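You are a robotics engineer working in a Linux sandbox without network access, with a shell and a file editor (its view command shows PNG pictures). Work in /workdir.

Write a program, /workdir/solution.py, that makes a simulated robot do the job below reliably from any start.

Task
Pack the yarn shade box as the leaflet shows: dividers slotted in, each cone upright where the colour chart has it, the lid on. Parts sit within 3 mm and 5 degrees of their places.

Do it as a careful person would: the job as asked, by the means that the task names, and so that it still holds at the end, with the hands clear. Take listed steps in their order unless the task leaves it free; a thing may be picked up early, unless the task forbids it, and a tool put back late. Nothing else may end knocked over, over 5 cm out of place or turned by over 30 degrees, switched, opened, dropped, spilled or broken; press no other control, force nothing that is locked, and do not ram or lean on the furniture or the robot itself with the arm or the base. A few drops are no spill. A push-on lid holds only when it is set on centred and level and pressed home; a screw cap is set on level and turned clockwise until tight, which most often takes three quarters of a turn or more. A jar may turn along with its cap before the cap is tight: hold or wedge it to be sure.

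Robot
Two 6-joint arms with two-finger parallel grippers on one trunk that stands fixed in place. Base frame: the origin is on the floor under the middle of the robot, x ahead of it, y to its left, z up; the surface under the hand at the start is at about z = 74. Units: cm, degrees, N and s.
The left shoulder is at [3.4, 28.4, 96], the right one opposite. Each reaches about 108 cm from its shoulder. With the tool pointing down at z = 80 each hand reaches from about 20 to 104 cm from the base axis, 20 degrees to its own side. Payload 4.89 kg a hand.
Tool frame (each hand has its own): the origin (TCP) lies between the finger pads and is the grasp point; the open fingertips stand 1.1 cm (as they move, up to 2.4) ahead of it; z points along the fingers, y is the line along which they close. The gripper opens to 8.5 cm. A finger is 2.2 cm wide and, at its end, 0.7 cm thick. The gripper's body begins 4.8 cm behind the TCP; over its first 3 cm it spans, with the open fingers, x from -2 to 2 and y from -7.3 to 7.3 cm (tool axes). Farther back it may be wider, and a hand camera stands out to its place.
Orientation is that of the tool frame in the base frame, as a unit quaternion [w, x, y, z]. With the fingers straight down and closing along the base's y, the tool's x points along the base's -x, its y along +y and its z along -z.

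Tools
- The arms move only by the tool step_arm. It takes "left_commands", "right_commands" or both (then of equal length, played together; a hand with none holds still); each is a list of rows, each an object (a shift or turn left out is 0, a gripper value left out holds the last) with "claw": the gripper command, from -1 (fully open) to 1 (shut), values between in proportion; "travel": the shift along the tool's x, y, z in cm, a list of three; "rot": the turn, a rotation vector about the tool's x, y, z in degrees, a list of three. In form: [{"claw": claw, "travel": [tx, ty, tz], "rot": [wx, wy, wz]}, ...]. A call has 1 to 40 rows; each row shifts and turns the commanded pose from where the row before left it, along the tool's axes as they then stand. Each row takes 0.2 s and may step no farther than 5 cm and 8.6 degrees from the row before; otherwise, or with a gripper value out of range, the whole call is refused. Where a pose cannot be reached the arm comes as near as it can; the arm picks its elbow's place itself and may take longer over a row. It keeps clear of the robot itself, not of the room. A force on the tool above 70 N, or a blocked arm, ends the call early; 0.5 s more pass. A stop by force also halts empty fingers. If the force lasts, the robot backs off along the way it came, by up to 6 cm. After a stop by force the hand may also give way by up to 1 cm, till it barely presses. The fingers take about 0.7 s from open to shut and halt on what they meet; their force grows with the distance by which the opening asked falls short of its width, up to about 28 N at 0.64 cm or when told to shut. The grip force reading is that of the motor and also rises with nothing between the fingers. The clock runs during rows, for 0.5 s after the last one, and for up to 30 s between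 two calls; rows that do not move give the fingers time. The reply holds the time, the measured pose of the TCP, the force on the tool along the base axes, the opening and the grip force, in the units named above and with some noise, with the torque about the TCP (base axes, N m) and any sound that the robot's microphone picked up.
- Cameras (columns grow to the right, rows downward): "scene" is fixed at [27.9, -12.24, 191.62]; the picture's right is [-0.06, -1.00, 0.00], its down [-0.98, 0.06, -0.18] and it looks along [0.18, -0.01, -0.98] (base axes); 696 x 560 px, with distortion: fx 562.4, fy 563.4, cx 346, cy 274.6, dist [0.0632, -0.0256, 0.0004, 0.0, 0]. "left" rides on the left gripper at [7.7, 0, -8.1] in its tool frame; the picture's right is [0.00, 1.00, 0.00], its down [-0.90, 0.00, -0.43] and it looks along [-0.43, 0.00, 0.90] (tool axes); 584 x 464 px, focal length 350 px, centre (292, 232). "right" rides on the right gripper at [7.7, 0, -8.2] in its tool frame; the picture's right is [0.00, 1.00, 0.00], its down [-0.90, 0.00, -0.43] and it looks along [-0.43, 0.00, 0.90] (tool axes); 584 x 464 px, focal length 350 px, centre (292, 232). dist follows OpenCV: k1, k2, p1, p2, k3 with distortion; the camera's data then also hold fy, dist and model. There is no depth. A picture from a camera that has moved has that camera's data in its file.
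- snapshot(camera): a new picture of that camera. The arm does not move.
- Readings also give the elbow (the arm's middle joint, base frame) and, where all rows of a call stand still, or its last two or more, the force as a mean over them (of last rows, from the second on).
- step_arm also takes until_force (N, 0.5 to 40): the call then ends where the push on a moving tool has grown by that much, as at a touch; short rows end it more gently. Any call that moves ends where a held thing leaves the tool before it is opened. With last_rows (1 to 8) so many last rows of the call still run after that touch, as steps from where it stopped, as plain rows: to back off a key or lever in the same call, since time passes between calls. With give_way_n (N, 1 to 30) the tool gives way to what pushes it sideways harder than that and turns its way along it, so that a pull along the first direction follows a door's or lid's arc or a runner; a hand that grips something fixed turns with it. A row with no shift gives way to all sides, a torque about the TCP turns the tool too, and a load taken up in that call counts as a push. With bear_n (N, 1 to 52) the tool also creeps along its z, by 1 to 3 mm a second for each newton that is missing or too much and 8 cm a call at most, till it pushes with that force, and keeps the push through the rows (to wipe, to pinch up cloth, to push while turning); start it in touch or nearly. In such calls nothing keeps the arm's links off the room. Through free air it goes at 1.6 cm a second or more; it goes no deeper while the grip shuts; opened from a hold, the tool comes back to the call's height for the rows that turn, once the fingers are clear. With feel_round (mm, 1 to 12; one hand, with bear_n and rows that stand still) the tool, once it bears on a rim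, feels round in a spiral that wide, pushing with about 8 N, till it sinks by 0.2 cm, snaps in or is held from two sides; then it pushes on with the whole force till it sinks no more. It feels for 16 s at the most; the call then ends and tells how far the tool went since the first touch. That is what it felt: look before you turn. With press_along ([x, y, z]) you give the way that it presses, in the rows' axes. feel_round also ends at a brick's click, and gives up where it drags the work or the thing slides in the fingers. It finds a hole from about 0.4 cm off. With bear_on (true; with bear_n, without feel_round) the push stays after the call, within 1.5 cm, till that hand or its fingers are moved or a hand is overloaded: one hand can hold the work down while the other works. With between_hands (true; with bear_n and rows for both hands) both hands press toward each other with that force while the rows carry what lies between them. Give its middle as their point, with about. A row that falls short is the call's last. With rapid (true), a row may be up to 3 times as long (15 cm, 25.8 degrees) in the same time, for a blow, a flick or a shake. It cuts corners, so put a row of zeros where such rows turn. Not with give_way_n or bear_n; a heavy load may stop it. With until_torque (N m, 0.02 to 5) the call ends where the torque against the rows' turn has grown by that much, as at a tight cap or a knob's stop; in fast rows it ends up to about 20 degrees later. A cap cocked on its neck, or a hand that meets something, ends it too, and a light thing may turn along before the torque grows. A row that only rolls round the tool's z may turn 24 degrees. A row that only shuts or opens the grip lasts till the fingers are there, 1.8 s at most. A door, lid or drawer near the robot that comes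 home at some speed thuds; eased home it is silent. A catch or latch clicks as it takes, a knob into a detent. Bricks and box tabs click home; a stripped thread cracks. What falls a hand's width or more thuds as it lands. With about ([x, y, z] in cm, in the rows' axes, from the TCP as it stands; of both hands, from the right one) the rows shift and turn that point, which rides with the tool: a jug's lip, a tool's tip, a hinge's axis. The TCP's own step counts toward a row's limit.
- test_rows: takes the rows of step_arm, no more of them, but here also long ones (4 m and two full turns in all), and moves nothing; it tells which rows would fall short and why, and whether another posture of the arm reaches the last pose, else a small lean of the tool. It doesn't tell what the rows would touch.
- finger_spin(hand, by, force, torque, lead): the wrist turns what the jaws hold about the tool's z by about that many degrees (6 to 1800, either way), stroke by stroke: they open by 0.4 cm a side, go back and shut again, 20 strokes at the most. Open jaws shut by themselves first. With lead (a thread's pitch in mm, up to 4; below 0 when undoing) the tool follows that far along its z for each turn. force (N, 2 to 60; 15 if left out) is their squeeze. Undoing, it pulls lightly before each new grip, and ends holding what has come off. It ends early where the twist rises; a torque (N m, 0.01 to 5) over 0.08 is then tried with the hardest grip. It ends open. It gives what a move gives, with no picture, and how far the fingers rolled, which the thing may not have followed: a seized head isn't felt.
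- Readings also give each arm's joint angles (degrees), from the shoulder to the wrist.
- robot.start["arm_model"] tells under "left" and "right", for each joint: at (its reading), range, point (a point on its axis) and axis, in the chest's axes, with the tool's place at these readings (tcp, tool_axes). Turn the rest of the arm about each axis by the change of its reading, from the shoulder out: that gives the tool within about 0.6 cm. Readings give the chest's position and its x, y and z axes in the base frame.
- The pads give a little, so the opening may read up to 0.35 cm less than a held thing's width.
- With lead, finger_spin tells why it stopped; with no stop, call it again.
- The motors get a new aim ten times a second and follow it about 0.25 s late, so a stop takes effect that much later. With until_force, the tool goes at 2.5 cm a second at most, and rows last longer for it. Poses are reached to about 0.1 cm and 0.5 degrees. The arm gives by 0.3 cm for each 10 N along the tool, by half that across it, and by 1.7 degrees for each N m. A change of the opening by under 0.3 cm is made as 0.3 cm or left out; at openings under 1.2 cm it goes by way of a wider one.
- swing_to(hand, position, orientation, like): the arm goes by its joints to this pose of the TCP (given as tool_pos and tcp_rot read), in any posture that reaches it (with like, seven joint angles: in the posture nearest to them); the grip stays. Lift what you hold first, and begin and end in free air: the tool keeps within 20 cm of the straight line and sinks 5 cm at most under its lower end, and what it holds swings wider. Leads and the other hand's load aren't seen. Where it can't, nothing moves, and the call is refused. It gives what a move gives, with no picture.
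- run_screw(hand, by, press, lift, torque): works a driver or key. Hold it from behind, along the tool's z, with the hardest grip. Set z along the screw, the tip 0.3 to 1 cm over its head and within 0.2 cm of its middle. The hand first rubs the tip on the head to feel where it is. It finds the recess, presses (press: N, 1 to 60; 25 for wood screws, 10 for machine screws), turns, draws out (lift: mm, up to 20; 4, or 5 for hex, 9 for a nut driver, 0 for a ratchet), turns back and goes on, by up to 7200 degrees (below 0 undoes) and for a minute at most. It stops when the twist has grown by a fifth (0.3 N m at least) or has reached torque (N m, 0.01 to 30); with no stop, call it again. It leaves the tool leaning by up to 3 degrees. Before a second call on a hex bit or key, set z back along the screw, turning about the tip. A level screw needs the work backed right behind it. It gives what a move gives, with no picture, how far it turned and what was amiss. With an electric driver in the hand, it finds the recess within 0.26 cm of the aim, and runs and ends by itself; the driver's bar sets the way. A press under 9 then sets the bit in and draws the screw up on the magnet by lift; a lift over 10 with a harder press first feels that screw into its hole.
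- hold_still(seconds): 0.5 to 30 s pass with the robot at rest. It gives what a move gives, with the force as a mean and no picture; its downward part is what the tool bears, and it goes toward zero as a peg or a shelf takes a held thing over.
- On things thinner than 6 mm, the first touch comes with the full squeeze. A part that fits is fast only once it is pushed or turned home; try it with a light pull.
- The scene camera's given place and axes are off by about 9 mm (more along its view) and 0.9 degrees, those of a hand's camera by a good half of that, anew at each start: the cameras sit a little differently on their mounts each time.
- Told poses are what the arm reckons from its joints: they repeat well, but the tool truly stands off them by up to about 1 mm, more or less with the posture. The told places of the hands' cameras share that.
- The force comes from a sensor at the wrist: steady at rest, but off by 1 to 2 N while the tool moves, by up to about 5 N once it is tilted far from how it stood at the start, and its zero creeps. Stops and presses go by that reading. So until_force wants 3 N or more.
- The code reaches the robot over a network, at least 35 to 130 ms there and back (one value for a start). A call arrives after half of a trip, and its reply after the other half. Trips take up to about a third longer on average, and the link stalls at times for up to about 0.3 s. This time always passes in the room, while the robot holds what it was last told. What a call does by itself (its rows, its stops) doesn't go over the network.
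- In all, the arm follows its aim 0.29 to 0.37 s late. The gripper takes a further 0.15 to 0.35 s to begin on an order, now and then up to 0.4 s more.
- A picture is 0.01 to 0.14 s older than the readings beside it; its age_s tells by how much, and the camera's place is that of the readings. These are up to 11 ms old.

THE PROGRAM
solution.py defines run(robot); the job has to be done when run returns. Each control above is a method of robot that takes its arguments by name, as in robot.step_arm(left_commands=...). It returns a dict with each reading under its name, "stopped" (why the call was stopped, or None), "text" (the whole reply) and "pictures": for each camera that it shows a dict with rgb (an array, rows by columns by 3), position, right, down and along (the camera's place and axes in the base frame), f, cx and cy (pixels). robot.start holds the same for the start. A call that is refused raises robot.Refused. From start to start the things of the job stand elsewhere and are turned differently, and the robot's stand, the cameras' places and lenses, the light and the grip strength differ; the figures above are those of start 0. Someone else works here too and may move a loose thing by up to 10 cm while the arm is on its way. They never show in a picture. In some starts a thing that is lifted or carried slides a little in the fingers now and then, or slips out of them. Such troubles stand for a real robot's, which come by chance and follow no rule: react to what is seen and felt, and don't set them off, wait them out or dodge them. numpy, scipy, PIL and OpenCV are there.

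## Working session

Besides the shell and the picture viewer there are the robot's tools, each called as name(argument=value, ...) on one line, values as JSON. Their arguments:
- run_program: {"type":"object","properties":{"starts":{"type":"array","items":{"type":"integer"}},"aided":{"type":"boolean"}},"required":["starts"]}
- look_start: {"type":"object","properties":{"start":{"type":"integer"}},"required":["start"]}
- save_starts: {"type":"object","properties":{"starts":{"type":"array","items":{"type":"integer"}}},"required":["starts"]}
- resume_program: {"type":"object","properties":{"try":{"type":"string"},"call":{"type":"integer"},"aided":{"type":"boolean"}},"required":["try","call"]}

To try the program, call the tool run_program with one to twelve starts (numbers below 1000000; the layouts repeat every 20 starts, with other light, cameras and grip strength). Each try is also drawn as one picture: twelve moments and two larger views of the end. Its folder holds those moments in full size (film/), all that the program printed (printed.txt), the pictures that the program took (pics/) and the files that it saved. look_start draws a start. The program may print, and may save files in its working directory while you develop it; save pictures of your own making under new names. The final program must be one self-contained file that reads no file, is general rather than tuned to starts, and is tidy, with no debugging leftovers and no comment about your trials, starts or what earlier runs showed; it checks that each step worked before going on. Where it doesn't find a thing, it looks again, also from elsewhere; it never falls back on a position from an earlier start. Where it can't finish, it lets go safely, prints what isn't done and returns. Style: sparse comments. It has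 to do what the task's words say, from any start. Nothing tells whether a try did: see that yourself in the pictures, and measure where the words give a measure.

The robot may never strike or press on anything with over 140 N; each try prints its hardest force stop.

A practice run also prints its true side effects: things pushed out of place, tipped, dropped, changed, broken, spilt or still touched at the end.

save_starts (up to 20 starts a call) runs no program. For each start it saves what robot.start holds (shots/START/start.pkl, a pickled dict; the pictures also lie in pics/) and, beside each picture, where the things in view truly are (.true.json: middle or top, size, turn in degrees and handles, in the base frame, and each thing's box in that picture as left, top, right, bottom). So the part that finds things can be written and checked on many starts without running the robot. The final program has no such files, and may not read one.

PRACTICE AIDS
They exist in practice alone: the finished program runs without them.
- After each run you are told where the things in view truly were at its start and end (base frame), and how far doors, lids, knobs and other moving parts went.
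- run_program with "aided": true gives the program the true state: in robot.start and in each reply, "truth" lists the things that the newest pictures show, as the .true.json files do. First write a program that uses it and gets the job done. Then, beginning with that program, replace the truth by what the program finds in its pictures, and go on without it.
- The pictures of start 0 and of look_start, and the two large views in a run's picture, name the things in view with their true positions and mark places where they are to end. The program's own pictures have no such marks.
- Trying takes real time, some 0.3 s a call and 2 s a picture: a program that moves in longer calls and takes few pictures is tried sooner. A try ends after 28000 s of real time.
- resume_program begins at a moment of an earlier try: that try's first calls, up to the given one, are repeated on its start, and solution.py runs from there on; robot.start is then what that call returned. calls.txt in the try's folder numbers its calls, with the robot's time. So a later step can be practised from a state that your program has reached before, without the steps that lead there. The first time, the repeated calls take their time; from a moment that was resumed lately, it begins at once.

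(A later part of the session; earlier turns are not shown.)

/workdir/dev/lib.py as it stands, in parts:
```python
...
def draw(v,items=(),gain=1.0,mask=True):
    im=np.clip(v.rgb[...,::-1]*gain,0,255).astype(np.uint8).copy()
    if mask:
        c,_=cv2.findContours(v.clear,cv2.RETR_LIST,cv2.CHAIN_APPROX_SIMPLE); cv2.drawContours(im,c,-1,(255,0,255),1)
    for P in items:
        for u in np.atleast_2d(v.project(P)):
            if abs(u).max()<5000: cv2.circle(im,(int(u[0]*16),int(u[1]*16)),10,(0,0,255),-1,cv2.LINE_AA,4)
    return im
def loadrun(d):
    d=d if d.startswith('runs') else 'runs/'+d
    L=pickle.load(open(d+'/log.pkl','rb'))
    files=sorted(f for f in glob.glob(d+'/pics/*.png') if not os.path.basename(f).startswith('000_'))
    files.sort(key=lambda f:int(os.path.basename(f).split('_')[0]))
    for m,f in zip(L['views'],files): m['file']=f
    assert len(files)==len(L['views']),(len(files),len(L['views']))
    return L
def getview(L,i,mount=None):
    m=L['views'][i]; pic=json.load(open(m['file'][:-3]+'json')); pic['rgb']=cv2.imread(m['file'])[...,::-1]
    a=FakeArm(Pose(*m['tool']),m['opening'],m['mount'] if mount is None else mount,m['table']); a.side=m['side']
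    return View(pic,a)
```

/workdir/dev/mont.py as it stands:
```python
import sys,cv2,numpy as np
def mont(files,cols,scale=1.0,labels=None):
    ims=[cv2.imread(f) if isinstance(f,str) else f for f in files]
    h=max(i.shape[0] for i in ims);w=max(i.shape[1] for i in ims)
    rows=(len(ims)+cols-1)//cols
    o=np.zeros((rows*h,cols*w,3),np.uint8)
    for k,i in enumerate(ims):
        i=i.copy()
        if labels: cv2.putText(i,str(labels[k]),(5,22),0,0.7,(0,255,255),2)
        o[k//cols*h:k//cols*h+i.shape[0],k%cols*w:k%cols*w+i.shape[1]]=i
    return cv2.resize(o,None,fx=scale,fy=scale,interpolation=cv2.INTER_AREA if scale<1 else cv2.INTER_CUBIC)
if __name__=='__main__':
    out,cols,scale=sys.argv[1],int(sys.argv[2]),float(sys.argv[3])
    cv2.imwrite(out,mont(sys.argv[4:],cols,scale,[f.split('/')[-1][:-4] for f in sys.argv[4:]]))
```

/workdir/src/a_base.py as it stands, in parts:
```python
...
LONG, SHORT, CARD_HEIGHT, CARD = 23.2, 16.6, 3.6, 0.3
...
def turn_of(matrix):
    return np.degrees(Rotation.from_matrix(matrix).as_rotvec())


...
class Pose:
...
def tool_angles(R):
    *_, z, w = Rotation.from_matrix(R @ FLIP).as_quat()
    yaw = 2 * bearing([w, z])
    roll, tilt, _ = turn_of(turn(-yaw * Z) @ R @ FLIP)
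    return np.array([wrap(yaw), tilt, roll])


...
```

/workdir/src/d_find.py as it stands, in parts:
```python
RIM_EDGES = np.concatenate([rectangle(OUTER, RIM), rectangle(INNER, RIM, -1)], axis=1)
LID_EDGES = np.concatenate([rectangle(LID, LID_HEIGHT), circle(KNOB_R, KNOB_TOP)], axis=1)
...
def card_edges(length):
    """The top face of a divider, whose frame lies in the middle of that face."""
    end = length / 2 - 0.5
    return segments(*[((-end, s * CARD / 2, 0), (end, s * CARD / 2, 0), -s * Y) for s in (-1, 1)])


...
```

```bash
cd /workdir; cat src/h_scene.py src/z_debug.py; cat dev/show.py dev/ease.py dev/lib.py
```

```text
class Scene:
    """Where things are, as far as the hand cameras have shown."""

    def __init__(self, robot):
        self.arms = self.left, self.right = Arm(robot, "left"), Arm(robot, "right")
        self.box, self.rack, self.lid = new_box(), Thing("rack", Slab((5, 6.8), 0, 1.6)), Lid()
        self.cards = [Card(length) for length in (LONG, LONG, SHORT, SHORT, SHORT)]
        self.cones = [Cone(shade) for shade in range(len(NAMES))]
        self.parts = [*self.cards, *self.cones, self.lid]
        self.area = self.lid_home = None
        self.rng = np.random.default_rng(0)

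    def things(self, *but):
        left_out = [*but, self.left.load, self.right.load]
        return [thing for thing in (self.box, self.rack, *self.parts) if thing.sure and thing not in left_out]

    def cloud(self, *but):
        return np.concatenate([thing.pose(thing.points) for thing in self.things(*but)])

    def other(self, arm):
        return self.right if arm is self.left else self.left

    def use(self, arm):
        self.other(arm).park()
        return arm

    def arm_for(self, part, p):
        """Cones are the left arm's and the rest the right arm's, unless they lie well on the other side."""
        arm = self.left if part in self.cones else self.right
        return arm if p[1] * arm.sign > -18 else self.other(arm)

    def near_box(self, points, margin=0.0):
        return bool(np.all(np.abs(self.box.pose.inverse()(points)[..., :2]) < np.add(BASE, margin), axis=-1).any())

    def move_box(self, pose):
        for part in self.parts:
            if part.packed:
                part.pose = pose @ self.box.pose.inverse() @ part.pose
        self.box.seen_at(pose)

    def survey_box(self, arm):
        spots = [np.array([x, y * arm.sign, arm.table + 4]) for x in (60, 48, 72) for y in (3, 32, -12)]
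        for spot in [self.box.centre] + spots if self.box.sure else spots:
            view = arm.inspect(spot, 46, tilt=8)
            box = view and find_box(view.without([arm.load] if arm.load else []), spot, 26)
            if box:
                return self.move_box(like(box, self.box.pose.yaw) if self.box.sure else box)
        raise Failure("the box was not found")

    def track_box(self, *views):
        """Refines the box's pose; False unless a short and a long wall show about where they were."""
        loose = [part for part in self.parts if part.sure and not (part.packed and part in self.cards)]
        views, table = [view.without(loose) for view in views], views[0].arm.table
        box, share = fit(views, RIM_EDGES, self.box.pose.at_height(table), (3, 3, 0.1, 0, 0, 10), (10, 4, 2))
        if share < 0.6 or not np.max([walls_seen(view, box) for view in views], axis=0).all():
            return False
        self.move_box(level(box, table))
        return True

    def prepare(self, arm):
        """Calibrates an arm's camera on the empty box and finds the box's labelled side."""
        self.survey_box(self.use(arm))
        centre, heading = self.box.pose(RIM * Z), arm.heading(self.box.pose.p)
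        across, aside = heading + wrap(self.box.pose.yaw + 90 - heading, 180), 9 * turn(heading * Z) @ Y
        stances = [(across, -18, 0), (heading, 24, aside), (heading, 12, -aside),
                   (heading - 85, 0, 0), (heading + 85, 0, 0)]
        views = [arm.inspect(centre + shift, 29, yaw, tilt) for yaw, tilt, shift in sorted(stances, key=lambda s: s[0])]
        views = [view for view in views if view]
        require(len(views) > 2, "the box is out of sight")
        mount, box, agreeing = calibrate(arm, views, self.box.pose.at_height(arm.table))
        evidence = sum(label_evidence(view, box) for view in views)
        require(agreeing > 0.75 and abs(evidence) > 0.4, "the box was not seen well enough")
        arm.mount, arm.table, arm.palette = mount, box.p[2], palette_of(views, box)
        self.box.seen_at(box if evidence > 0 else box.spun(180))
        return True

    def note_cones(self, view, spot):
        """Takes note of missing cones that stand on the table, the surest shades first."""
        sightings = []
        for top in find_discs(view, spot, 30, view.arm.table + CONE_HEIGHT, CORE_R):
            pose, share = fit([view], self.cones[0].edges, Pose(top), Cone.slack, (3, 2, 2), coloured=True)
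            shade = shade_of(view, pose.p)
            if share > 0.6 and shade is not None and not self.near_box(top):
                distances = np.linalg.norm(SHADES - shade, axis=1)
                sightings.append((distances.min(), self.cones[distances.argmin()], pose))
        for distance, cone, pose in sorted(sightings, key=lambda sighting: sighting[0]):
            taken = any(known.sure and np.linalg.norm(known.pose.p - pose.p) < 2 for known in self.cones)
            if distance < 0.22 and not cone.sure and not taken:
                cone.seen_at(pose)

    def note_cards(self, view, spot):
        for length, pose in sorted(find_cards(view, spot, 20), key=lambda found: found[1].p[0]):
            taken = any(known.sure and np.linalg.norm(known.pose.p - pose.p) < 2 for known in self.cards)
            missing = [card for card in self.cards if card.length == length and not card.sure]
            if missing and not taken and not self.near_box(pose.p, 1):
                missing[0].seen_at(pose)

    def note_lid(self, view, spot):
        pose = find_lid(view, spot, 26, view.arm.table)
        if pose and not self.near_box(pose.p):
            self.lid.seen_at(pose)

    def scan(self, arm, parts, note, distance, spots):
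        for x, y in spots:
            if not all(part.sure for part in parts):
                spot = np.array([x, y, arm.table + 4])
                view = self.use(arm).inspect(spot, distance, tilt=8)
                if view:
                    note(view, spot)

    def survey_cones(self):
        self.scan(self.left, self.cones, self.note_cones, 36,
                  ((42, 0), (42, 25), (62, 12), (60, 42), (80, 38), (80, 8), (42, 45), (62, -12), (80, -10)))
        return True

    def survey_rest(self):
        arm = self.right
        self.scan(arm, self.cards, self.note_cards, 36, ((48, -33), (58, -28), (38, -33), (55, -45)))
        self.scan(arm, [self.lid], self.note_lid, 44, ((72, -35), (60, -40), (75, -20), (50, -30)))
        cards = [card.pose for card in self.cards if card.sure]
        if cards:
            self.rack.seen_at(flat(np.mean([card.p for card in cards], axis=0), cards[0].yaw).at_height(arm.table))
        self.area, self.lid_home = Delaunay(self.cloud()[::25, :2]), self.lid.pose
        return True

    def refit(self, views, part, reach=8):
        """The part's pose as the views have it, or None if it is not about where it was."""
        edges, slack = (part.crown, part.slack) if part.standing else (part.edges, (0.1, 0.1, 0.1, 0, 0, 0))
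        coloured = not (part.standing and part in self.cards)
        pose, share = fit(views, unhidden(edges, self.cloud(part)), part.pose, slack, (reach, 3, 2), coloured)
        return pose if share > 0.5 else None

    def identify(self, views, part, spot):
        """Seeks a part in any posture near the spot, first where it was left."""
        others, model = self.things(part), unhidden(part.edges, self.cloud(part))
        twins = [thing.centre for thing in others if isinstance(thing, type(part))]
        for attempt in range(0 if part.pose else 1, 4):
            guesses = search(views, part, others, spot, 16, views[0].arm.table, self.rng) if attempt else [(1, part.pose)]
            fits = []
            for value, guess in guesses[:8]:
                pose, share = fit(views, model, guess, (1, 1, 1, 15, 15, 15), (6, 3, 2), coloured=True)
                if value > 0 and all(np.linalg.norm(twin - pose(part.middle)) > 0.8 for twin in twins):
                    fits.append((value * share ** 2, share, pose))
            _, share, pose = max(fits, key=lambda found: found[0], default=(0, 0, None))
            if share > (0.7 if attempt else 0.8):
                return part.seen_at(part.stood(part.righted(views, pose)))
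            if attempt and pose:
                others.append(copy(part))
                others[-1].pose = pose

    def examine(self, arm, spot, sought):
        """Looks at a spot from several sides, seeks a part there and brings its neighbours up to date."""
        heading = arm.heading(spot)
        views = [arm.inspect(spot, 30, heading + yaw, tilt) or arm.inspect(spot, 30, heading + yaw / 2, tilt)
                 for yaw, tilt in ((-75, -12), (0, 16), (0, -16), (75, -12))]
        views = [view for view in views if view]
        if len(views) < 2:
            return
        self.track_box(*views)
        close = [part for part in self.parts
                 if part is not sought and part.pose and np.linalg.norm(part.centre - spot) < 12]
        for part in close:
            if part.sure and not (part.packed and part in self.cards):
                pose = self.refit(views, part)
                part.pose, part.sure, part.packed = pose or part.pose, bool(pose), bool(pose) and part.packed
        sought.sure = False
        for part in [sought] + close:
            if not part.sure:
                self.identify(views, part, spot)

    def hunt(self, part):
        """Looks for a part where it last was, then around there, then all over the table."""
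        grid = [np.array([x, y, TABLE + 3]) for x in (42, 60, 78) for y in range(-45, 46, 18)]
        last = np.r_[part.centre[:2], TABLE + 3] if part.pose else grid[8]
        for spot in [last] + sorted(grid, key=lambda p: np.linalg.norm(p - last)):
            arm = self.use(self.arm_for(part, spot))
            view = part not in self.cards and arm.inspect(spot, 40, tilt=8)
            if view:
                (self.note_lid if part is self.lid else self.note_cones)(view, spot)
            if not part.sure:
                self.examine(arm, spot, part)
                if part.sure and np.linalg.norm((part.centre - spot)[:2]) > 9:
                    self.examine(arm, np.r_[part.centre[:2], spot[2]], part)
            if part.sure:
                return
        raise Unfinished(f"the {part.name} was not found")


import sys as _sys, pickle as _pickle, traceback as _traceback, time as _time
_run, _send, _fit, _search = run, Arm.send, fit, search
_views, _calls, _state = [], [], dict(depth=0, time=0.0, truth=None, drops={}, job=None)
INJECT = {}


def _where(n=4, skip=2):
    f, names = _sys._getframe(skip), []
    while f and len(names) < n:
        if not f.f_code.co_name.startswith(("_", "<")):
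            names.append(f.f_code.co_name)
        f = f.f_back
    return names


def _say(*a):
    print("%6.1f" % _state["time"] + "  " * _state["depth"], *a)


def _fmt(a):
    if isinstance(a, Thing): return a.name
    if isinstance(a, Arm): return a.side
    if isinstance(a, Pose): return "P%s%s" % (a.p.round(2), turn_of(a.R).round(1))
    if isinstance(a, Plan): return "Plan(%.1f %s %s open %.1f w %.1f at %s ang %s)" % (a.cost, a.arm.side, a.part.name, a.opening, a.grip.width, a.grip.start.p.round(1), tool_angles((a.part.pose @ a.grip.start).R).round(0))
    if isinstance(a, View): return "v%d" % getattr(a, "n", -1)
    if isinstance(a, (list, tuple)): return "[" + ",".join(_fmt(x) for x in a[:4]) + "]"
    if isinstance(a, np.ndarray): return str(a.round(1)) if a.size < 7 else "arr"
    if callable(a): return getattr(a, "__name__", "f")
    return str(a)


def _dlook(self):
    snap = self.robot.snapshot(camera=self.side)
    v = View(snap["pictures"][self.side], self)
    v.n = len(_views)
    _state["truth"] = snap.get("truth")
    _views.append(dict(side=self.side, tool=(v.tool.p, v.tool.R), opening=v.opening, mount=self.mount.copy(),
                       table=self.table, told=(v.told.p, v.told.R), where=_where(), time=self.reading["time"],
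                       truth=snap.get("truth"), palette=self.palette,
                       things=[(t.name, t.sure, t.packed, t.pose and (t.pose.p, t.pose.R)) for t in (_state["job"].box, _state["job"].rack, *_state["job"].parts)]))
    return v


def _dsend(self, rows, **options):
    where = _where(7)
    if self.load and "carry" in where and "set_down" not in where and "hand_over" not in where and len(rows) > 5:
        kind = type(self.load).__name__
        rng, key = _state["rng"], id(self.load)
        if key not in _state["drops"]:
            _state["drops"][key] = rng.random() < INJECT.get(kind, 0)
            if _state["drops"][key]:
                k = int(rng.integers(1, len(rows) - 3))
                rows = rows[:k + 3]
                rows[k]["claw"] = 1 - 2 * (self.opening + 2.5) / OPEN
                _say("INJECT drop of", self.load.name, "at row", k)
                self.robot.step_arm(**{self.side + "_commands": rows})
                rows, options = [{"claw": 1}, {}], {}
    try:
        return _send(self, rows, **options)
    finally:
        r = self.reading
        _state["time"] = r["time"]
        _calls.append({k: v for k, v in r.items() if k not in ("pictures", "truth")})
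        extra = [l for l in r["text"].split("\n") if not l.startswith(("time", "left", "right", "chest")) or "out of reach" in l]
        extra = ["TOUCH" if "as much as was asked" in l else l for l in extra if l and not l.startswith("truth")]
        if extra or "ease_in" in where:
            _say("!!" if extra else "..", self.side, where[1:3], extra, self.pose.p, self.opening, r.get(self.side + "_mean force", r[self.side + "_force"]))


def fit(views, model, pose, *a, **k):
    out = _fit(views, model, pose, *a, **k)
    w = _where(1)[0]
    if w in ("refit", "gauge", "track_box", "identify"):
        d = pose.inverse() @ out[0]
        _say("fit", w, _fmt(views), "%.2f" % out[1], d.p.round(2), turn_of(d.R).round(1), out[0].p.round(2) if w != "gauge" else "")
    return out


def search(*a):
    out = _search(*a)
    _say("search", [round(float(v), 1) for v, _ in out[:8]])
    return out


def _truth_of(part):
    key = "cone" if isinstance(part, Cone) else part.name
    near = [t for t in _state["truth"] or [] if key in t["name"]]
    if near and part.pose:
        t = min(near, key=lambda t: np.linalg.norm(t["centre"] - part.centre))
        return "true %s tilt %s yaw %s err %s" % (t["centre"], t["tilt"], t["yaw"], (part.centre - t["centre"]).round(2))


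def _trace(cls, name):
    inner = getattr(cls, name)

    def _wrapped(self, *a, **k):
        _state["job"] = self
        _say(name, *map(_fmt, a))
        _state["depth"] += 1
        try:
            out = inner(self, *a, **k)
            if name == "identify":
                p = a[1]
                _say("=>", p.name, p.sure, p.pose and (p.centre.round(2), "up", p.pose.R[:, 2].round(2), "yaw %.0f" % p.pose.yaw), _truth_of(p))
            elif name == "in_place":
                e = (self.box.pose @ a[1]).inverse() @ a[0].pose
                box = [t for t in _state["truth"] or [] if t["name"] == "shade box"]
                if np.linalg.norm(e.p) < 3: _say("=>", out, e.p.round(2), _truth_of(a[0]), box and (box[0]["centre"], box[0]["yaw"], self.box.pose.p.round(2), round(self.box.pose.yaw, 1)))
            elif name == "prepare":
                _say("=>", a[0].mount.round(2), self.box.pose.p.round(2), round(self.box.pose.yaw, 1))
            elif name.startswith("survey_") and name != "survey_box":
                _say("=>", [(p.name, p.sure and p.centre[:2].round(1).tolist()) for p in self.parts if (p in self.cones) == (name == "survey_cones")])
            elif out is not None and name not in ("pack", "take"):
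                _say("=>", _fmt(out))
            return out
        finally:
            _state["depth"] -= 1
    setattr(cls, name, _wrapped)


for _n in ("prepare survey_box survey_cones survey_rest identify examine hunt withdraw take seize hand_over free_spot set_down lower "
           "ease_in put_card put_cone put_lid in_place pack audit close nudge").split():
    if hasattr(Job, _n):
        _trace(Job, _n)
Arm.look, Arm.send = _dlook, _dsend


def run(robot):
    np.set_printoptions(suppress=True, linewidth=250, precision=3)
    _state["rng"] = np.random.default_rng(int(np.asarray(robot.start["pictures"]["scene"]["rgb"], np.int64).sum()) + INJECT.get("seed", 0))
    out, _sys.stdout = _sys.stdout, open("log.txt", "w", buffering=1)
    try:
        _run(robot)
    except Exception:
        _traceback.print_exc(file=_sys.stdout)
    finally:
        _pickle.dump(dict(views=_views, calls=_calls), open("log.pkl", "wb"))
        _sys.stdout = out
        text = open("log.txt").read()
        print(text.count("Trying again"), "retries;", text.strip().split("\n")[-1])
from lib import *
L=loadrun(sys.argv[1])
if len(sys.argv)==2:
    for i,m in enumerate(L['views']): print(i,m['side'][0],m['time'],'/'.join(m['where']),m['tool'][0],m['opening'])
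else:
    idx=[]
    for a in sys.argv[4:]:
        idx+=list(range(int(a.split(':')[0]),int(a.split(':')[1]))) if ':' in a else [int(a)]
    cv2.imwrite('dev/a.png',mont([L['views'][i]['file'] for i in idx],int(sys.argv[2]),float(sys.argv[3]),idx))
import sys,re
for run in sys.argv[1:]:
    print(run); cur=None
    for l in open(f'/workdir/runs/{run}/log.txt'):
        if ' ease_in ' in l and '..' not in l and '!!' not in l:
            g=[float(x) for x in re.search(r'P\[([^\]]*)\]',l).group(1).split()]; cur=[]
        elif cur is not None and ('..' in l or '!!' in l):
            m=re.findall(r'\[([-0-9., ]+)\]',l); p=[float(x) for x in m[0].split()]; f=[float(x) for x in m[1].split(',')]
            cur.append('%.1f:%.1f%s'%(p[2]-g[2],f[2],'(%.2f)'%((p[0]-g[0])**2+(p[1]-g[1])**2)**.5 if abs(p[0]-g[0])+abs(p[1]-g[1])>.16 else ''))
        elif cur is not None: print('  ',' '.join(cur),l.strip()[-30:]); cur=None
import sys,glob,json,pickle,time,os
sys.path.insert(0,'/workdir/dev')
for f in sorted(glob.glob('/workdir/src/[a-y]_*.py')): exec(compile(open(f).read(),f,'exec'))
from mont import mont
np.set_printoptions(suppress=True,linewidth=200,precision=3)
class FakeArm:
    def __init__(s,pose,opening,mount=None,table=74.0): s.pose=pose;s.opening=opening;s.mount=np.zeros(6) if mount is None else np.array(mount);s.table=table
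CAM=Pose([7.7,0,-8.2],np.array([[0,1,0],[-.903,0,-.43],[-.43,0,.903]]).T)
def mkview(pic,opening=8.5,mount=None):
    told=Pose(pic['position'], np.array([pic[k] for k in ("right","down","along")]).T)
    return View(pic,FakeArm(told@CAM.inverse(),opening,mount))
def draw(v,items=(),gain=1.0,mask=True):
    im=np.clip(v.rgb[...,::-1]*gain,0,255).astype(np.uint8).copy()
    if mask:
        c,_=cv2.findContours(v.clear,cv2.RETR_LIST,cv2.CHAIN_APPROX_SIMPLE); cv2.drawContours(im,c,-1,(255,0,255),1)
    for P in items:
        for u in np.atleast_2d(v.project(P)):
            if abs(u).max()<5000: cv2.circle(im,(int(u[0]*16),int(u[1]*16)),10,(0,0,255),-1,cv2.LINE_AA,4)
    return im
def loadrun(d):
    d=d if d.startswith('runs') else 'runs/'+d
    L=pickle.load(open(d+'/log.pkl','rb'))
    files=sorted(f for f in glob.glob(d+'/pics/*.png') if not os.path.basename(f).startswith('000_'))
    files.sort(key=lambda f:int(os.path.basename(f).split('_')[0]))
    for m,f in zip(L['views'],files): m['file']=f
    assert len(files)==len(L['views']),(len(files),len(L['views']))
    return L
def getview(L,i,mount=None):
    m=L['views'][i]; pic=json.load(open(m['file'][:-3]+'json')); pic['rgb']=cv2.imread(m['file'])[...,::-1]
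    a=FakeArm(Pose(*m['tool']),m['opening'],m['mount'] if mount is None else mount,m['table']); a.side=m['side']
    return View(pic,a)
```

```bash
cd /workdir; ls runs; python3 dev/show.py 010_start0 | sed -n 88,112p | cut -c1-150; grep -n -A3 -E "put_lid|fit gauge" runs/010_start0/log.txt | grep -v "\.\. " | tail -30 | cut -c1-220; python3 dev/ease.py 010_start0 010_start1
```

```text
002_start1
003_start0
004_start0
005_start0
005_start1
005_start2
006_start0
006_start1
007_start2
007_start3
007_start4
007_start5
007_start6
007_start7
008_start10
008_start11
008_start8
008_start9
009_start12
009_start13
009_start14
009_start15
009_start16
009_start17
009_start18
009_start19
010_start0
010_start1
87 l 643.5 seize/take/pack/persist [65.8  13.4  87.59] 4.73
88 l 647.5 seize/take/pack/persist [65.76 13.43 80.1 ] 4.73
89 l 655.4 put_cone/pack/persist/pack_cones [ 50.68 -11.6   88.25] 3.12
90 l 665.5 put_cone/pack/persist/pack_cones [ 50.73 -11.63  88.9 ] 4.29
91 r 675.8 inspect/audit/close/persist [59.49 -3.38 96.69] 8.53
92 r 679.1 inspect/audit/close/persist [56.61 -6.88 96.71] 8.53
93 r 682.5 inspect/audit/close/persist [61.08 -7.33 96.69] 8.53
94 r 685.9 seize/take/close/persist [ 66.32 -37.82  90.9 ] 4.16
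95 r 689.9 seize/take/close/persist [ 66.35 -37.78  83.41] 4.16
96 r 702.1 put_lid/close/persist/run [59.18 -5.79 92.25] 2.55
97 r 785.1 inspect/hunt/close/persist [ 67.03 -38.01 107.39] 8.53
98 r 789.4 inspect/audit/close/persist [59.57 -3.36 97.01] 8.53
99 r 792.7 inspect/audit/close/persist [56.73 -6.92 96.89] 8.53
100 r 796.1 inspect/audit/close/persist [61.18 -7.33 96.85] 8.53
101 r 799.4 seize/take/close/persist [ 66.49 -37.75  90.93] 4.24
102 r 803.5 seize/take/close/persist [ 66.52 -37.74  83.4 ] 4.24
103 r 815.8 put_lid/close/persist/run [59.26 -5.72 92.41] 2.55
104 r 899.8 inspect/hunt/close/persist [ 67.06 -38.01 107.43] 8.53
105 r 904.1 inspect/audit/close/persist [59.52 -3.39 97.  ] 8.53
106 r 907.5 inspect/audit/close/persist [56.71 -6.9  96.88] 8.53
107 r 911.0 inspect/audit/close/persist [61.21 -7.31 96.88] 8.53
108 r 914.5 seize/take/close/persist [ 66.57 -37.76  90.86] 4.21
109 r 918.4 seize/take/close/persist [ 66.64 -37.73  83.46] 4.21
110 r 930.1 put_lid/close/persist/run [59.37 -5.87 92.46] 2.55
111 r 992.8 inspect/hunt/close/persist [ 59.74  -5.33 107.49] 8.53
358- 640.6     fit track_box [v86] 0.90 [-0.    0.02  0.02] [ 0.  0. -0.] [59.18 -5.82 73.86]
--
370: 655.4     fit gauge [v89] 0.75 [ 0.07 -0.08 -0.02] [0.7 0.9 0. ] 
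371- 655.4     fit track_box [v89] 0.96 [ 0.01  0.05 -0.03] [ 0.  0. -0.] [59.22 -5.85 73.81]
372- 661.7     !! left ['move', 'feel'] ['TOUCH'] [ 50.76 -11.62  80.89] 3.12 [0.3, 0.4, 1.3]
373- 665.5     fit track_box [v90] 0.97 [-0.   -0.03 -0.02] [0. 0. 0.] [59.19 -5.83 73.82]
--
423: 693.6   put_lid right
424: 702.1     fit gauge [v96] 0.91 [-0.14 -0.29  0.29] [-3.8  1.  -5.7] 
425- 702.1     ease_in right P[59.48 -5.93 83.93][ -24.9 -174.5   -2.7] [[0.1 0.1 0. ],[-0.1  0.1  0. ],[-0.1  0.1  0. ],[-0.1 -0.1  0. ]]
--
472- 764.0       => False
473-Trying again: the lid does not go on
474- 764.0 withdraw
--
526: 807.1   put_lid right
527: 815.8     fit gauge [v103] 1.00 [-0.14 -0.24  0.32] [-3.8  1.  -5.6] 
528- 815.8     ease_in right P[59.59 -5.94 83.88][ -25.  -174.8   -2.6] [[0.1 0.1 0. ],[-0.1  0.1  0. ],[-0.1  0.1  0. ],[-0.1 -0.1  0. ]]
--
577- 879.5       => False
578-Trying again: the lid does not go on
579- 879.5 withdraw
--
631: 921.5   put_lid right
632: 930.1     fit gauge [v110] 0.87 [-0.26  1.05  0.83] [ 1.5  2.1 -2.8] 
633- 930.1     ease_in right P[60.09 -6.13 83.46][ 29.7 175.5   2.7] [[0.1 0.1 0. ],[-0.1  0.1  0. ],[-0.1  0.1  0. ],[-0.1 -0.1  0. ]]
--
675- 986.1       !! right ['move', 'feel'] ['TOUCH'] [59.89 -5.84 84.51] 2.55 [-1.9, 0.3, -2.7]
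676- 986.1       => True
677- 989.9   => False
010_start0
   4.6:-0.5 4.3:-0.3 4.5:-0.1 4.3:-0.1 4.4:-0.2 4.1:-0.2 3.8:-0.1 3.6:-0.4 3.3:-0.2 3.1:0.1 2.8:-0.1 2.6:-0.2 2.3:-0.5 2.1:0.1 1.8:-0.4 1.6:-0.2 1.4:-0.3 -0.0:-0.1 116.9       => True
   4.7:0.0 4.4:0.2 4.3:-0.3 4.4:0.1 4.4:-0.3 4.1:-0.1 3.9:-0.2 3.6:0.3 3.4:2.6 3.4:2.8 3.3:2.0 3.3:0.1(0.17) 3.1:0.1(0.18) 2.8:0.2(0.16) 2.6:-0.1(0.17) 2.3:-0.1(0.16) 2.1:-0.3(0.17) 1.8:0.0(0.17) 1.6:-0.2(0.18) 1.3:-0.1(0.17) -0.0:-0.1(0.16) 178.2       => True
   4.7:-0.2 4.4:-0.5 4.3:-0.5 4.4:-0.2 4.4:-0.2 4.0:-0.2 3.8:-0.4 3.6:0.2 3.4:0.2 3.0:-0.2 2.9:-0.0 2.6:0.0 2.4:0.0 2.0:0.2 1.9:-0.1 1.7:-0.3 1.4:0.0 -0.0:1.1 232.6       => True
   4.7:0.1 4.4:0.0 4.3:-0.2 4.4:0.1 4.3:-0.0 4.1:0.0 3.9:0.3 3.6:0.2 3.4:0.1 3.2:0.4 2.9:0.2 2.7:-0.0 2.4:0.0 2.2:0.1 1.9:0.0 1.7:0.1 1.4:-0.0 0.0:0.4 287.7       => True
   4.8:0.2 4.4:-0.0 4.3:0.0 4.3:-0.1 4.3:0.1 4.2:-0.2 3.8:0.0 3.6:0.1 3.4:0.2 3.1:0.2 2.9:-0.3 2.6:-0.6 2.4:-0.3 2.1:0.0 1.9:-0.1 1.6:-0.2 1.4:0.2 -0.0:0.9 342.7       => True
   4.6:-1.2 4.4:-0.8 4.4:-1.8 4.3:-2.1 4.3:-2.5 4.2:-1.2(0.13) 4.1:-1.4(0.14) 4.2:-1.5 4.1:-1.5(0.16) 4.1:-1.9(0.19) 3.9:-0.6(0.19) 3.9:-1.1(0.18) 3.9:4.0(0.18) 3.9:4.3(0.16) 3.8:4.1(0.23) 3.8:3.9(0.22) 3.8:2.6(0.28) 3.7:2.7(0.25) 3.8:5.4(0.18) 3.7:5.0 3.7:3.6 3.7:3.0(0.27) 3.7:3.3(0.41) 3.7:2.6(0.45) 3.6:3.2(0.47) 3.7:3.4(0.41) 3.7:3.2(0.28) 3.7:2.8(0.18) 3.7:2.4(0.21) 3.7:7.1(0.21) 3.6:7.2(0.30) 3.6:6.9(0.31) 3.7:6.6(0.27) 3.6:6.9(0.21) 3.6:7.8 3.6:8.2(0.12) 3.6:8.4(0.17) 3.6:8.5(0.29) 3.6:8.5(0.43) 3.6:7.5(0.40) 3.6:7.3(0.33) 3.6:8.6(0.22) 3.6:8.7 3.6:8.8(0.19) 3.6:8.6(0.34) 3.6:9.2(0.46) 764.0       => False
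   4.7:-1.7 4.4:-0.5 4.3:-0.8 4.3:-1.2 4.3:-1.9 4.2:-1.5 3.9:-0.5 3.9:-0.3(0.17) 3.9:-0.2(0.17) 3.9:0.1 3.9:-0.1 3.9:-0.1(0.16) 3.9:0.0(0.17) 3.9:-0.7(0.19) 3.8:3.4(0.21) 3.8:2.1(0.23) 3.7:2.6(0.12) 3.7:3.0 3.7:3.0 3.7:2.9(0.19) 3.7:2.7(0.28) 3.7:2.9(0.35) 3.7:2.6(0.34) 3.7:2.8(0.34) 3.7:3.0(0.24) 3.7:1.2 3.7:2.1(0.20) 3.7:3.0(0.25) 3.7:2.9(0.37) 3.7:2.9(0.45) 3.7:2.8(0.45) 3.7:6.4 3.7:7.5(0.14) 3.7:7.5(0.18) 3.7:7.1(0.21) 3.7:7.1(0.27) 3.7:7.8(0.22) 3.7:8.2(0.16) 3.7:8.4(0.16) 3.7:8.6(0.14) 3.7:8.5(0.27) 3.7:7.5(0.34) 3.7:7.8(0.42) 3.7:8.1(0.43) 3.7:8.5(0.32) 3.7:9.3(0.23) 3.7:8.9(0.15) 3.7:8.8(0.15) 879.5       => False
   4.8:-0.5 4.4:0.7 4.3:1.6 4.3:-0.7 4.4:-0.3 4.3:4.5 4.3:4.4 4.3:4.4 4.3:4.2 4.3:4.5 4.3:5.1 4.3:5.3 4.3:5.4 4.2:4.9(0.15) 4.2:5.5(0.23) 4.2:5.4(0.28) 4.2:5.4(0.32) 4.2:3.7(0.37) 4.1:2.0(0.35) 4.0:-0.7(0.35) 4.0:3.4(0.34) 3.9:2.6(0.16) 3.8:0.6(0.18) 3.8:-0.0(0.22) 3.6:1.8(0.22) 3.5:-1.2(0.16) 3.3:0.8 3.3:-0.7 3.1:-1.0 2.8:-1.1 2.5:-1.3 2.3:-1.1 2.0:-1.2 1.8:-1.1 1.6:2.1 1.6:0.9 1.6:-0.0 1.5:3.9(0.15) 1.5:4.9(0.18) 1.4:3.7(0.22) 1.3:0.5(0.27) 1.1:-2.7(0.35) 986.1       => True
010_start1
   4.7:-0.1 4.3:0.1 4.3:-0.2 4.4:-0.3 4.4:-0.1 4.1:-0.3 3.9:-0.3 3.6:0.3 3.4:2.0 3.4:2.1 3.3:2.2 3.3:-0.1(0.16) 3.2:2.0(0.21) 3.2:2.1(0.21) 3.1:1.7 3.1:0.7(0.35) 2.9:2.6(0.33) 2.9:2.0(0.48) 2.9:0.7(0.29) 2.7:2.1(0.25) 2.7:1.9(0.29) 2.7:2.8(0.23) 2.6:1.7(0.37) 2.6:-0.1 2.4:-0.1 2.1:-0.1 1.9:0.2 1.8:4.3 1.8:3.9 1.8:4.7 1.8:4.3(0.16) 1.7:3.6 1.7:2.5(0.35) 1.6:0.7(0.24) 1.6:4.9(0.24) 1.6:3.6(0.23) 1.6:4.2(0.28) 1.5:3.0 1.5:3.5(0.37) 1.4:1.9 1.3:1.9(0.47) 1.4:-0.5(0.31) 1.1:-2.2(0.28) 147.2       => False
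   4.7:0.1 4.4:0.3 4.4:-0.2 4.3:-0.2 4.3:-0.6 4.1:0.0 4.0:2.4 3.9:2.0 3.9:2.4 3.9:0.9(0.23) 3.7:2.5(0.21) 3.7:2.5(0.33) 3.6:2.6(0.23) 3.7:1.1(0.42) 3.5:2.6(0.41) 3.5:2.4(0.52) 3.4:2.6(0.34) 3.4:1.4(0.63) 3.2:2.9(0.63) 3.2:2.5(0.69) 3.2:2.6(0.60) 3.2:1.4(0.83) 3.0:2.7(0.82) 3.0:2.3(0.92) 2.9:2.5(0.75) 2.9:2.2(0.99) 2.7:2.8(0.99) 2.5:2.5(0.99) 2.2:2.7(0.98) 2.0:2.3(1.06) 1.7:2.9(1.06) 1.7:6.9(1.07) 1.7:6.9(1.07) 1.7:7.7(1.03) 1.7:6.6(1.08) 1.6:7.5(0.89) 1.6:6.1(1.13) 1.6:7.5(0.79) 1.6:7.4(0.87) 1.6:6.1(1.03) 1.6:5.8(1.04) 1.6:5.7(1.06) 204.8       => False
   4.9:3.2 4.4:2.9 4.3:2.3 4.1:2.5 3.8:2.9 3.6:2.7 3.3:3.1 3.2:3.2 2.9:3.0 2.6:2.8 2.4:2.9 2.1:2.8 1.9:3.0 1.6:2.9 1.5:6.3 1.5:6.1 1.5:7.7 1.5:4.5(0.22) 1.5:5.2 1.5:4.0(0.32) 1.4:5.1(0.13) 1.4:5.0 1.4:5.6(0.15) 1.4:4.2(0.21) 1.4:4.1(0.29) 1.4:2.1(0.32) 241.9       => False
   4.7:0.2 4.3:0.1 4.4:-0.2 4.4:-0.2 4.3:-0.1 4.1:-0.1 3.9:-0.0 3.5:-0.2 3.4:0.5 3.2:2.7 3.1:1.7 3.1:0.2 2.8:-0.4 2.6:-0.3 2.3:-0.1 2.1:0.6(0.16) 1.8:0.2(0.17) 1.6:0.3(0.17) 1.4:0.1(0.16) 0.0:-0.1(0.15) 320.7       => True
   4.7:0.3 4.4:-0.1 4.3:-0.4 4.3:-0.4 4.4:-0.4 4.1:0.1 3.8:-0.1 3.6:0.0 3.4:-0.2 3.1:0.1 2.9:0.0 2.6:0.2 2.4:0.2 2.1:-0.1 1.9:0.2 1.6:0.0 1.3:-0.1 0.0:1.3 373.9       => True
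   4.8:-0.2 4.5:-0.5 4.3:-0.6 4.3:-0.6 4.3:-0.5 4.1:-0.5 3.9:-0.1 3.6:-0.4 3.4:-0.5 3.1:-0.4 2.9:-0.2 2.6:0.0 2.4:0.3 2.2:-0.2 1.9:-0.3 1.7:-0.4 1.4:-0.3 -0.0:-0.1 427.6       => True
   4.8:-0.1 4.4:-0.1 4.4:-0.5 4.3:-0.4 4.3:-0.6 4.2:-0.4 3.8:-0.6 3.6:-0.4 3.3:-0.7 3.1:-0.3 2.9:-0.2 2.6:-0.1 2.4:-0.1 2.1:-0.3 1.9:0.1 1.6:-0.1 1.4:-0.0 0.0:-0.1 482.7       => True
   4.8:-0.5 4.3:-0.5 4.3:-1.0 4.4:-0.5 4.3:-0.3 4.1:-0.3 3.8:-0.2 3.6:-0.6 3.3:-0.5 3.1:-0.7 2.9:-1.0 2.6:-0.7 2.4:-0.8 2.1:-0.6 1.9:-0.2 1.6:-0.1 1.3:-0.1 -0.0:-0.3 537.4       => True
   4.6:-2.1 4.3:-2.3 4.3:-2.2 4.4:-2.5 4.4:-1.9 4.1:-1.8 3.8:-2.1 3.6:-1.9 3.3:-1.8 3.1:-2.0 2.8:-2.2 2.6:-2.0 2.3:-2.2 2.1:-1.9 1.8:-2.1 1.6:-2.0 1.3:-1.8 0.0:-0.5 956.8       => True
```

```bash
cd /workdir; cat > dev/t20.py <<'E'
from lib import *
ims=[]
for run,ids in (('010_start0',(94,95,96,103,109,110)),):
    L=loadrun(run)
    for i in ids:
        v=getview(L,i); m=L['views'][i]
        lid=[t for t in m['things'] if t[0]=='lid'][0]
        P=Pose(*lid[3])
        tr=[t for t in (m['truth'] or []) if 'lid' in t['name']]
        print(i,P.p,turn_of(P.R),tr and {k:tr[0][k] for k in ('centre','yaw','tilt')}, v.tool.p, tool_angles(v.tool.R))
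        ims.append(draw(v,[P(LID_EDGES[0])],1.5))
cv2.imwrite('dev/a.png',np.vstack([np.hstack(ims[:3]),np.hstack(ims[3:])]))
E
python3 dev/t20.py
```

```text
94 [ 66.339 -37.777  73.968] [ 0.     0.    90.931] [] [ 66.32 -37.82  90.9 ] [0.663 0.11  0.231]
95 [ 66.357 -37.762  73.968] [ 0.     0.    90.877] [] [ 66.35 -37.78  83.41] [0.638 0.104 0.226]
96 [59.195 -5.8   82.798] [-0.013  0.019 68.212] [] [59.18 -5.79 92.25] [-21.871   0.13    0.069]
103 [59.271 -5.74  82.978] [-0.064  0.074 68.324] [] [59.26 -5.72 92.41] [-21.728  -0.027  -0.055]
109 [ 66.636 -37.777  73.968] [ 0.     0.    94.133] [] [ 66.64 -37.73  83.46] [ 3.924 -0.109  0.223]
110 [59.363 -5.863 82.968] [ 0.022 -0.013 68.099] [] [59.37 -5.87 92.46] [-21.905  -0.006   0.023]
```

View /workdir/dev/a.png

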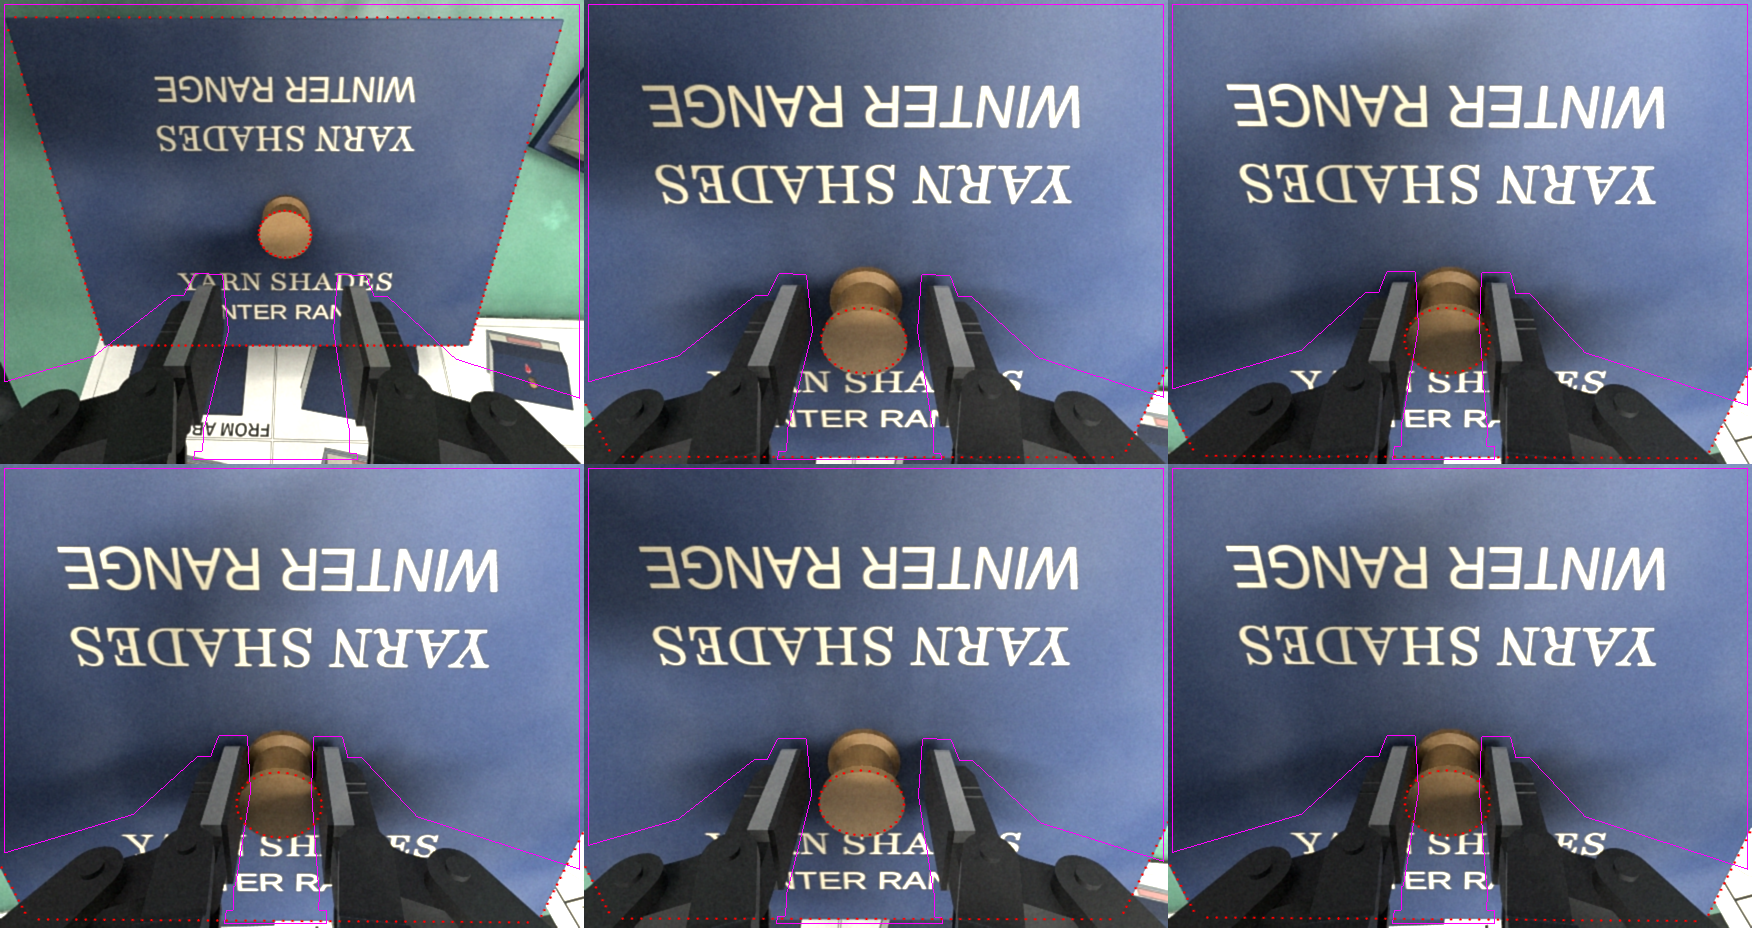

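```bash
cd /workdir; sed -n 1,200p runs/010_start1/log.txt | grep -v "\.\. " | grep -n -E "put_card|fit (gauge|track_box|refit)|ease_in right|seize|=> (True|False)|Trying" | head -50 | cut -c1-200; python3 dev/show.py 010_start1 | sed -n 14,32p | cut -c1-150
```

```text
15:  75.8     seize Plan(1.3 right long divider open 1.9 w 0.3 at [0.  0.  0.3] ang [82.  0.  0.])
16:  80.2       fit refit [v20] 0.99 [0.   0.03 0.  ] [ 0.  0. -0.] [ 59.96 -22.53  78.16]
17:  84.3       fit refit [v21] 0.89 [-0.    0.03  0.  ] [0. 0. 0.] [ 59.93 -22.53  78.16]
18:  87.5   put_card right P[0.   2.85 4.4 ][0. 0. 0.]
19:  91.5     fit gauge [v22] 0.94 [-0.    0.02  0.  ] [0. 0. 0.] 
20:  91.5     fit track_box [v22] 0.96 [-0.03 -0.   -0.02] [0. 0. 0.] [67.69  5.39 73.94]
21:  92.5     ease_in right P[70.56  5.53 78.67][-130.6  123.8    0. ] arr
23: 147.2       => False
24: 150.4     fit gauge [v23] 0.91 [-0.  0.  0.] [0. 0. 0.] 
25: 150.4     fit track_box [v23] 0.99 [-0.18  0.26 -0.01] [0. 0. 0.] [67.94  5.59 73.95]
26: 151.4     ease_in right P[70.83  5.3  78.67][-130.6  123.8    0. ] arr
27: 204.8       => False
28: 207.2     fit gauge [v24] 0.94 [ 0. -0. -0.] [ 0.   0.  -0.3] 
29: 207.2     fit track_box [v24] 0.99 [-0.05  0.08 -0.02] [0. 0. 0.] [68.02  5.65 73.94]
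30: 209.0     ease_in right P[70.85  6.56 78.67][-131.   123.4    0. ] arr
32: 241.9       => False
33:Trying again: the divider does not go in
43: 269.7       fit track_box [v25,v26,v27,v28] 1.00 [0.09 0.04 0.04] [0.  0.  0.2] [68.06  5.56 74.  ]
50: 273.5     seize Plan(0.7 right long divider open 1.9 w 0.3 at [0.  0.  0.3] ang [-60.   0.   0.])
51: 277.9       fit refit [v30] 0.99 [ 0. -0.  0.] [ 0.  0. -0.] [54.23 -3.24 77.62]
52: 282.2       fit refit [v31] 0.81 [-0.    0.01  0.  ] [0. 0. 0.] [54.23 -3.23 77.62]
53: 285.4   put_card right P[0.   2.85 4.4 ][0. 0. 0.]
54: 292.5     fit gauge [v32] 0.91 [-0.    0.02  0.  ] [0. 0. 0.] 
55: 292.5     fit track_box [v32] 0.99 [-0.   -0.02 -0.02] [0. 0. 0.] [68.04  5.56 73.94]
56: 294.2     ease_in right P[70.91  5.74 78.64][ 130.9 -123.5    0. ] arr
58: 320.7       => True
59: 329.6     fit track_box [v33] 1.00 [-0.13  0.13  0.01] [ 0.   0.  -0.1] [68.17  5.7  73.97]
60: 329.6     fit refit [v33] 0.94 [0. 0. 0.] [ 0.  0. -0.] [71.01  5.86 78.36]
62: 329.6       => True [0. 0. 0.] true [71.0, 5.9, 76.6] tilt 0 yaw -87.0 err [ 0.01 -0.04 -0.04] ([68.2, 5.7, 76.2], -87.0, array([68.17,  5.7 , 73.96]), -86.7)
65: 329.6     => True [-0. -0.  0.] true [71.0, 5.9, 76.6] tilt 0 yaw -87.0 err [ 0.01 -0.04 -0.04] ([68.2, 5.7, 76.2], -87.0, array([68.17,  5.7 , 73.96]), -86.7)
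69: 332.7     seize Plan(1.9 right long divider open 1.9 w 0.3 at [0.  0.  1.2] ang [82.  0.  0.])
70: 337.1       fit refit [v35] 0.98 [-0.    0.04  0.  ] [0. 0. 0.] [ 62.92 -22.94  78.16]
71: 341.1       fit refit [v36] 0.89 [ 0. -0.  0.] [ 0.  0. -0.] [ 62.93 -22.94  78.16]
72: 344.1   put_card right P[ 0.   -2.85  4.4 ][0. 0. 0.]
13 r 55.1 inspect/prepare/persist/run [61.35  5.26 96.93] 8.52
14 r 57.6 inspect/prepare/persist/run [65.   14.24 97.94] 8.52
15 r 60.1 inspect/prepare/persist/run [75.29 -0.63 97.7 ] 8.52
16 r 64.0 inspect/prepare/persist/run [67.97  5.16 98.08] 8.52
17 r 68.8 inspect/scan/survey_rest/persist [ 49.39 -33.2  104.37] 8.52
18 r 72.8 inspect/scan/survey_rest/persist [ 72.21 -34.94 112.28] 8.52
19 r 75.8 inspect/take/pack/persist [ 63.06 -23.    92.66] 8.52
20 r 80.2 seize/take/pack/persist [ 60.02 -22.56  86.47] 1.89
21 r 84.3 seize/take/pack/persist [ 59.95 -22.55  78.48] 1.89
22 r 91.5 put_card/pack/persist/pack_cards [70.77  1.1  85.08] 0.27
23 r 150.4 put_card/pack/persist/pack_cards [70.81  0.97 85.17] 0.27
24 r 207.2 put_card/pack/persist/pack_cards [71.05  0.71 85.03] 0.27
25 r 259.8 inspect/examine/hunt/pack [50.43  1.28 96.99] 8.49
26 r 263.5 inspect/examine/hunt/pack [58.25 -0.07 96.95] 8.49
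27 r 266.0 inspect/examine/hunt/pack [48.05 -5.32 96.66] 8.49
28 r 269.7 inspect/examine/hunt/pack [54.85 -7.24 97.01] 8.49
29 r 273.5 inspect/take/pack/persist [56.48 -1.   92.13] 8.49
30 r 277.9 seize/take/pack/persist [54.19 -3.27 86.5 ] 1.83
31 r 282.2 seize/take/pack/persist [54.25 -3.23 77.9 ] 1.83
```

```bash
cd /workdir; cat > dev/t21.py <<'E'
from lib import *
ims=[]
L=loadrun('010_start1')
for i in (22,23,24,32,33,37):
    v=getview(L,i); m=L['views'][i]
    box=Pose(*m['things'][0][3])
    cards=[Pose(*t[3]) for t in m['things'] if t[0]=='long divider']
    tr=[(t['name'],t['centre'],t['yaw'],t['tilt']) for t in (m['truth'] or []) if 'long' in t['name'] or 'box' in t['name']]
    print(i,box.p,box.yaw,[(c.p,c.yaw) for c in cards],tr)
    ims.append(draw(v,[box(RIM_EDGES[0])]+[c(card_edges(LONG)[0]) for c in cards],1.2,False))
cv2.imwrite('dev/a.png',np.vstack([np.hstack(ims[:3]),np.hstack(ims[3:])]))
E
python3 dev/t21.py
```

```text
22 [67.696  5.367 73.96 ] -86.92549860218641 [(array([70.767,  1.12 , 84.77 ]), 92.99953312942122), (array([ 62.978, -23.008,  78.16 ]), 81.53405073657706)] [('shade box', [67.7, 5.3, 76.2], -87.0, 0), ('long divider', [70.7, 1.1, 83.0], -87.0, 0), ('long divider', [62.9, -23.0, 76.4], -98.0, 0)]
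23 [67.692  5.392 73.96 ] -86.91788766766273 [(array([70.79 ,  0.989, 84.86 ]), 92.99975086868517), (array([ 62.978, -23.008,  78.16 ]), 81.53405073657706)] [('shade box', [67.9, 5.6, 76.2], -87.0, 0), ('long divider', [70.8, 1.0, 83.2], -87.0, 3), ('long divider', [62.9, -23.0, 76.4], -98.0, 0)]
24 [67.945  5.588 73.96 ] -86.90354174907435 [(array([71.008,  1.152, 84.721]), 92.92926830291916), (array([ 62.978, -23.008,  78.16 ]), 81.53405073657706)] [('shade box', [68.0, 5.6, 76.2], -87.0, 0), ('long divider', [71.0, 0.7, 83.2], -87.0, 10), ('long divider', [62.9, -23.0, 76.4], -98.0, 0)]
32 [68.062  5.561 73.96 ] -86.67730156160691 [(array([71.15 ,  1.172, 84.748]), 92.75501348873534), (array([ 62.978, -23.008,  78.16 ]), 81.53405073657706)] [('shade box', [68.0, 5.5, 76.2], -87.0, 0), ('long divider', [71.1, 1.2, 83.0], -87.0, 0), ('long divider', [62.9, -23.0, 76.4], -98.0, 0)]
33 [68.042  5.562 73.96 ] -86.64096726691949 [(array([70.993,  5.841, 78.388]), 93.34075178631285), (array([ 62.978, -23.008,  78.16 ]), 81.53405073657706)] [('shade box', [68.2, 5.7, 76.2], -87.0, 0), ('long divider', [71.0, 5.9, 76.6], -87.0, 0), ('long divider', [62.9, -23.0, 76.4], -98.0, 0)]
37 [68.168  5.699 73.96 ] -86.69181523004933 [(array([71.013,  5.863, 78.36 ]), 93.29991638950438), (array([65.653,  1.034, 84.68 ]), 93.32406886256574)] [('shade box', [68.2, 5.7, 76.2], -87.0, 0), ('long divider', [71.0, 5.9, 76.6], -87.0, 0), ('long divider', [65.6, 1.0, 82.9], -87.0, 0)]
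```

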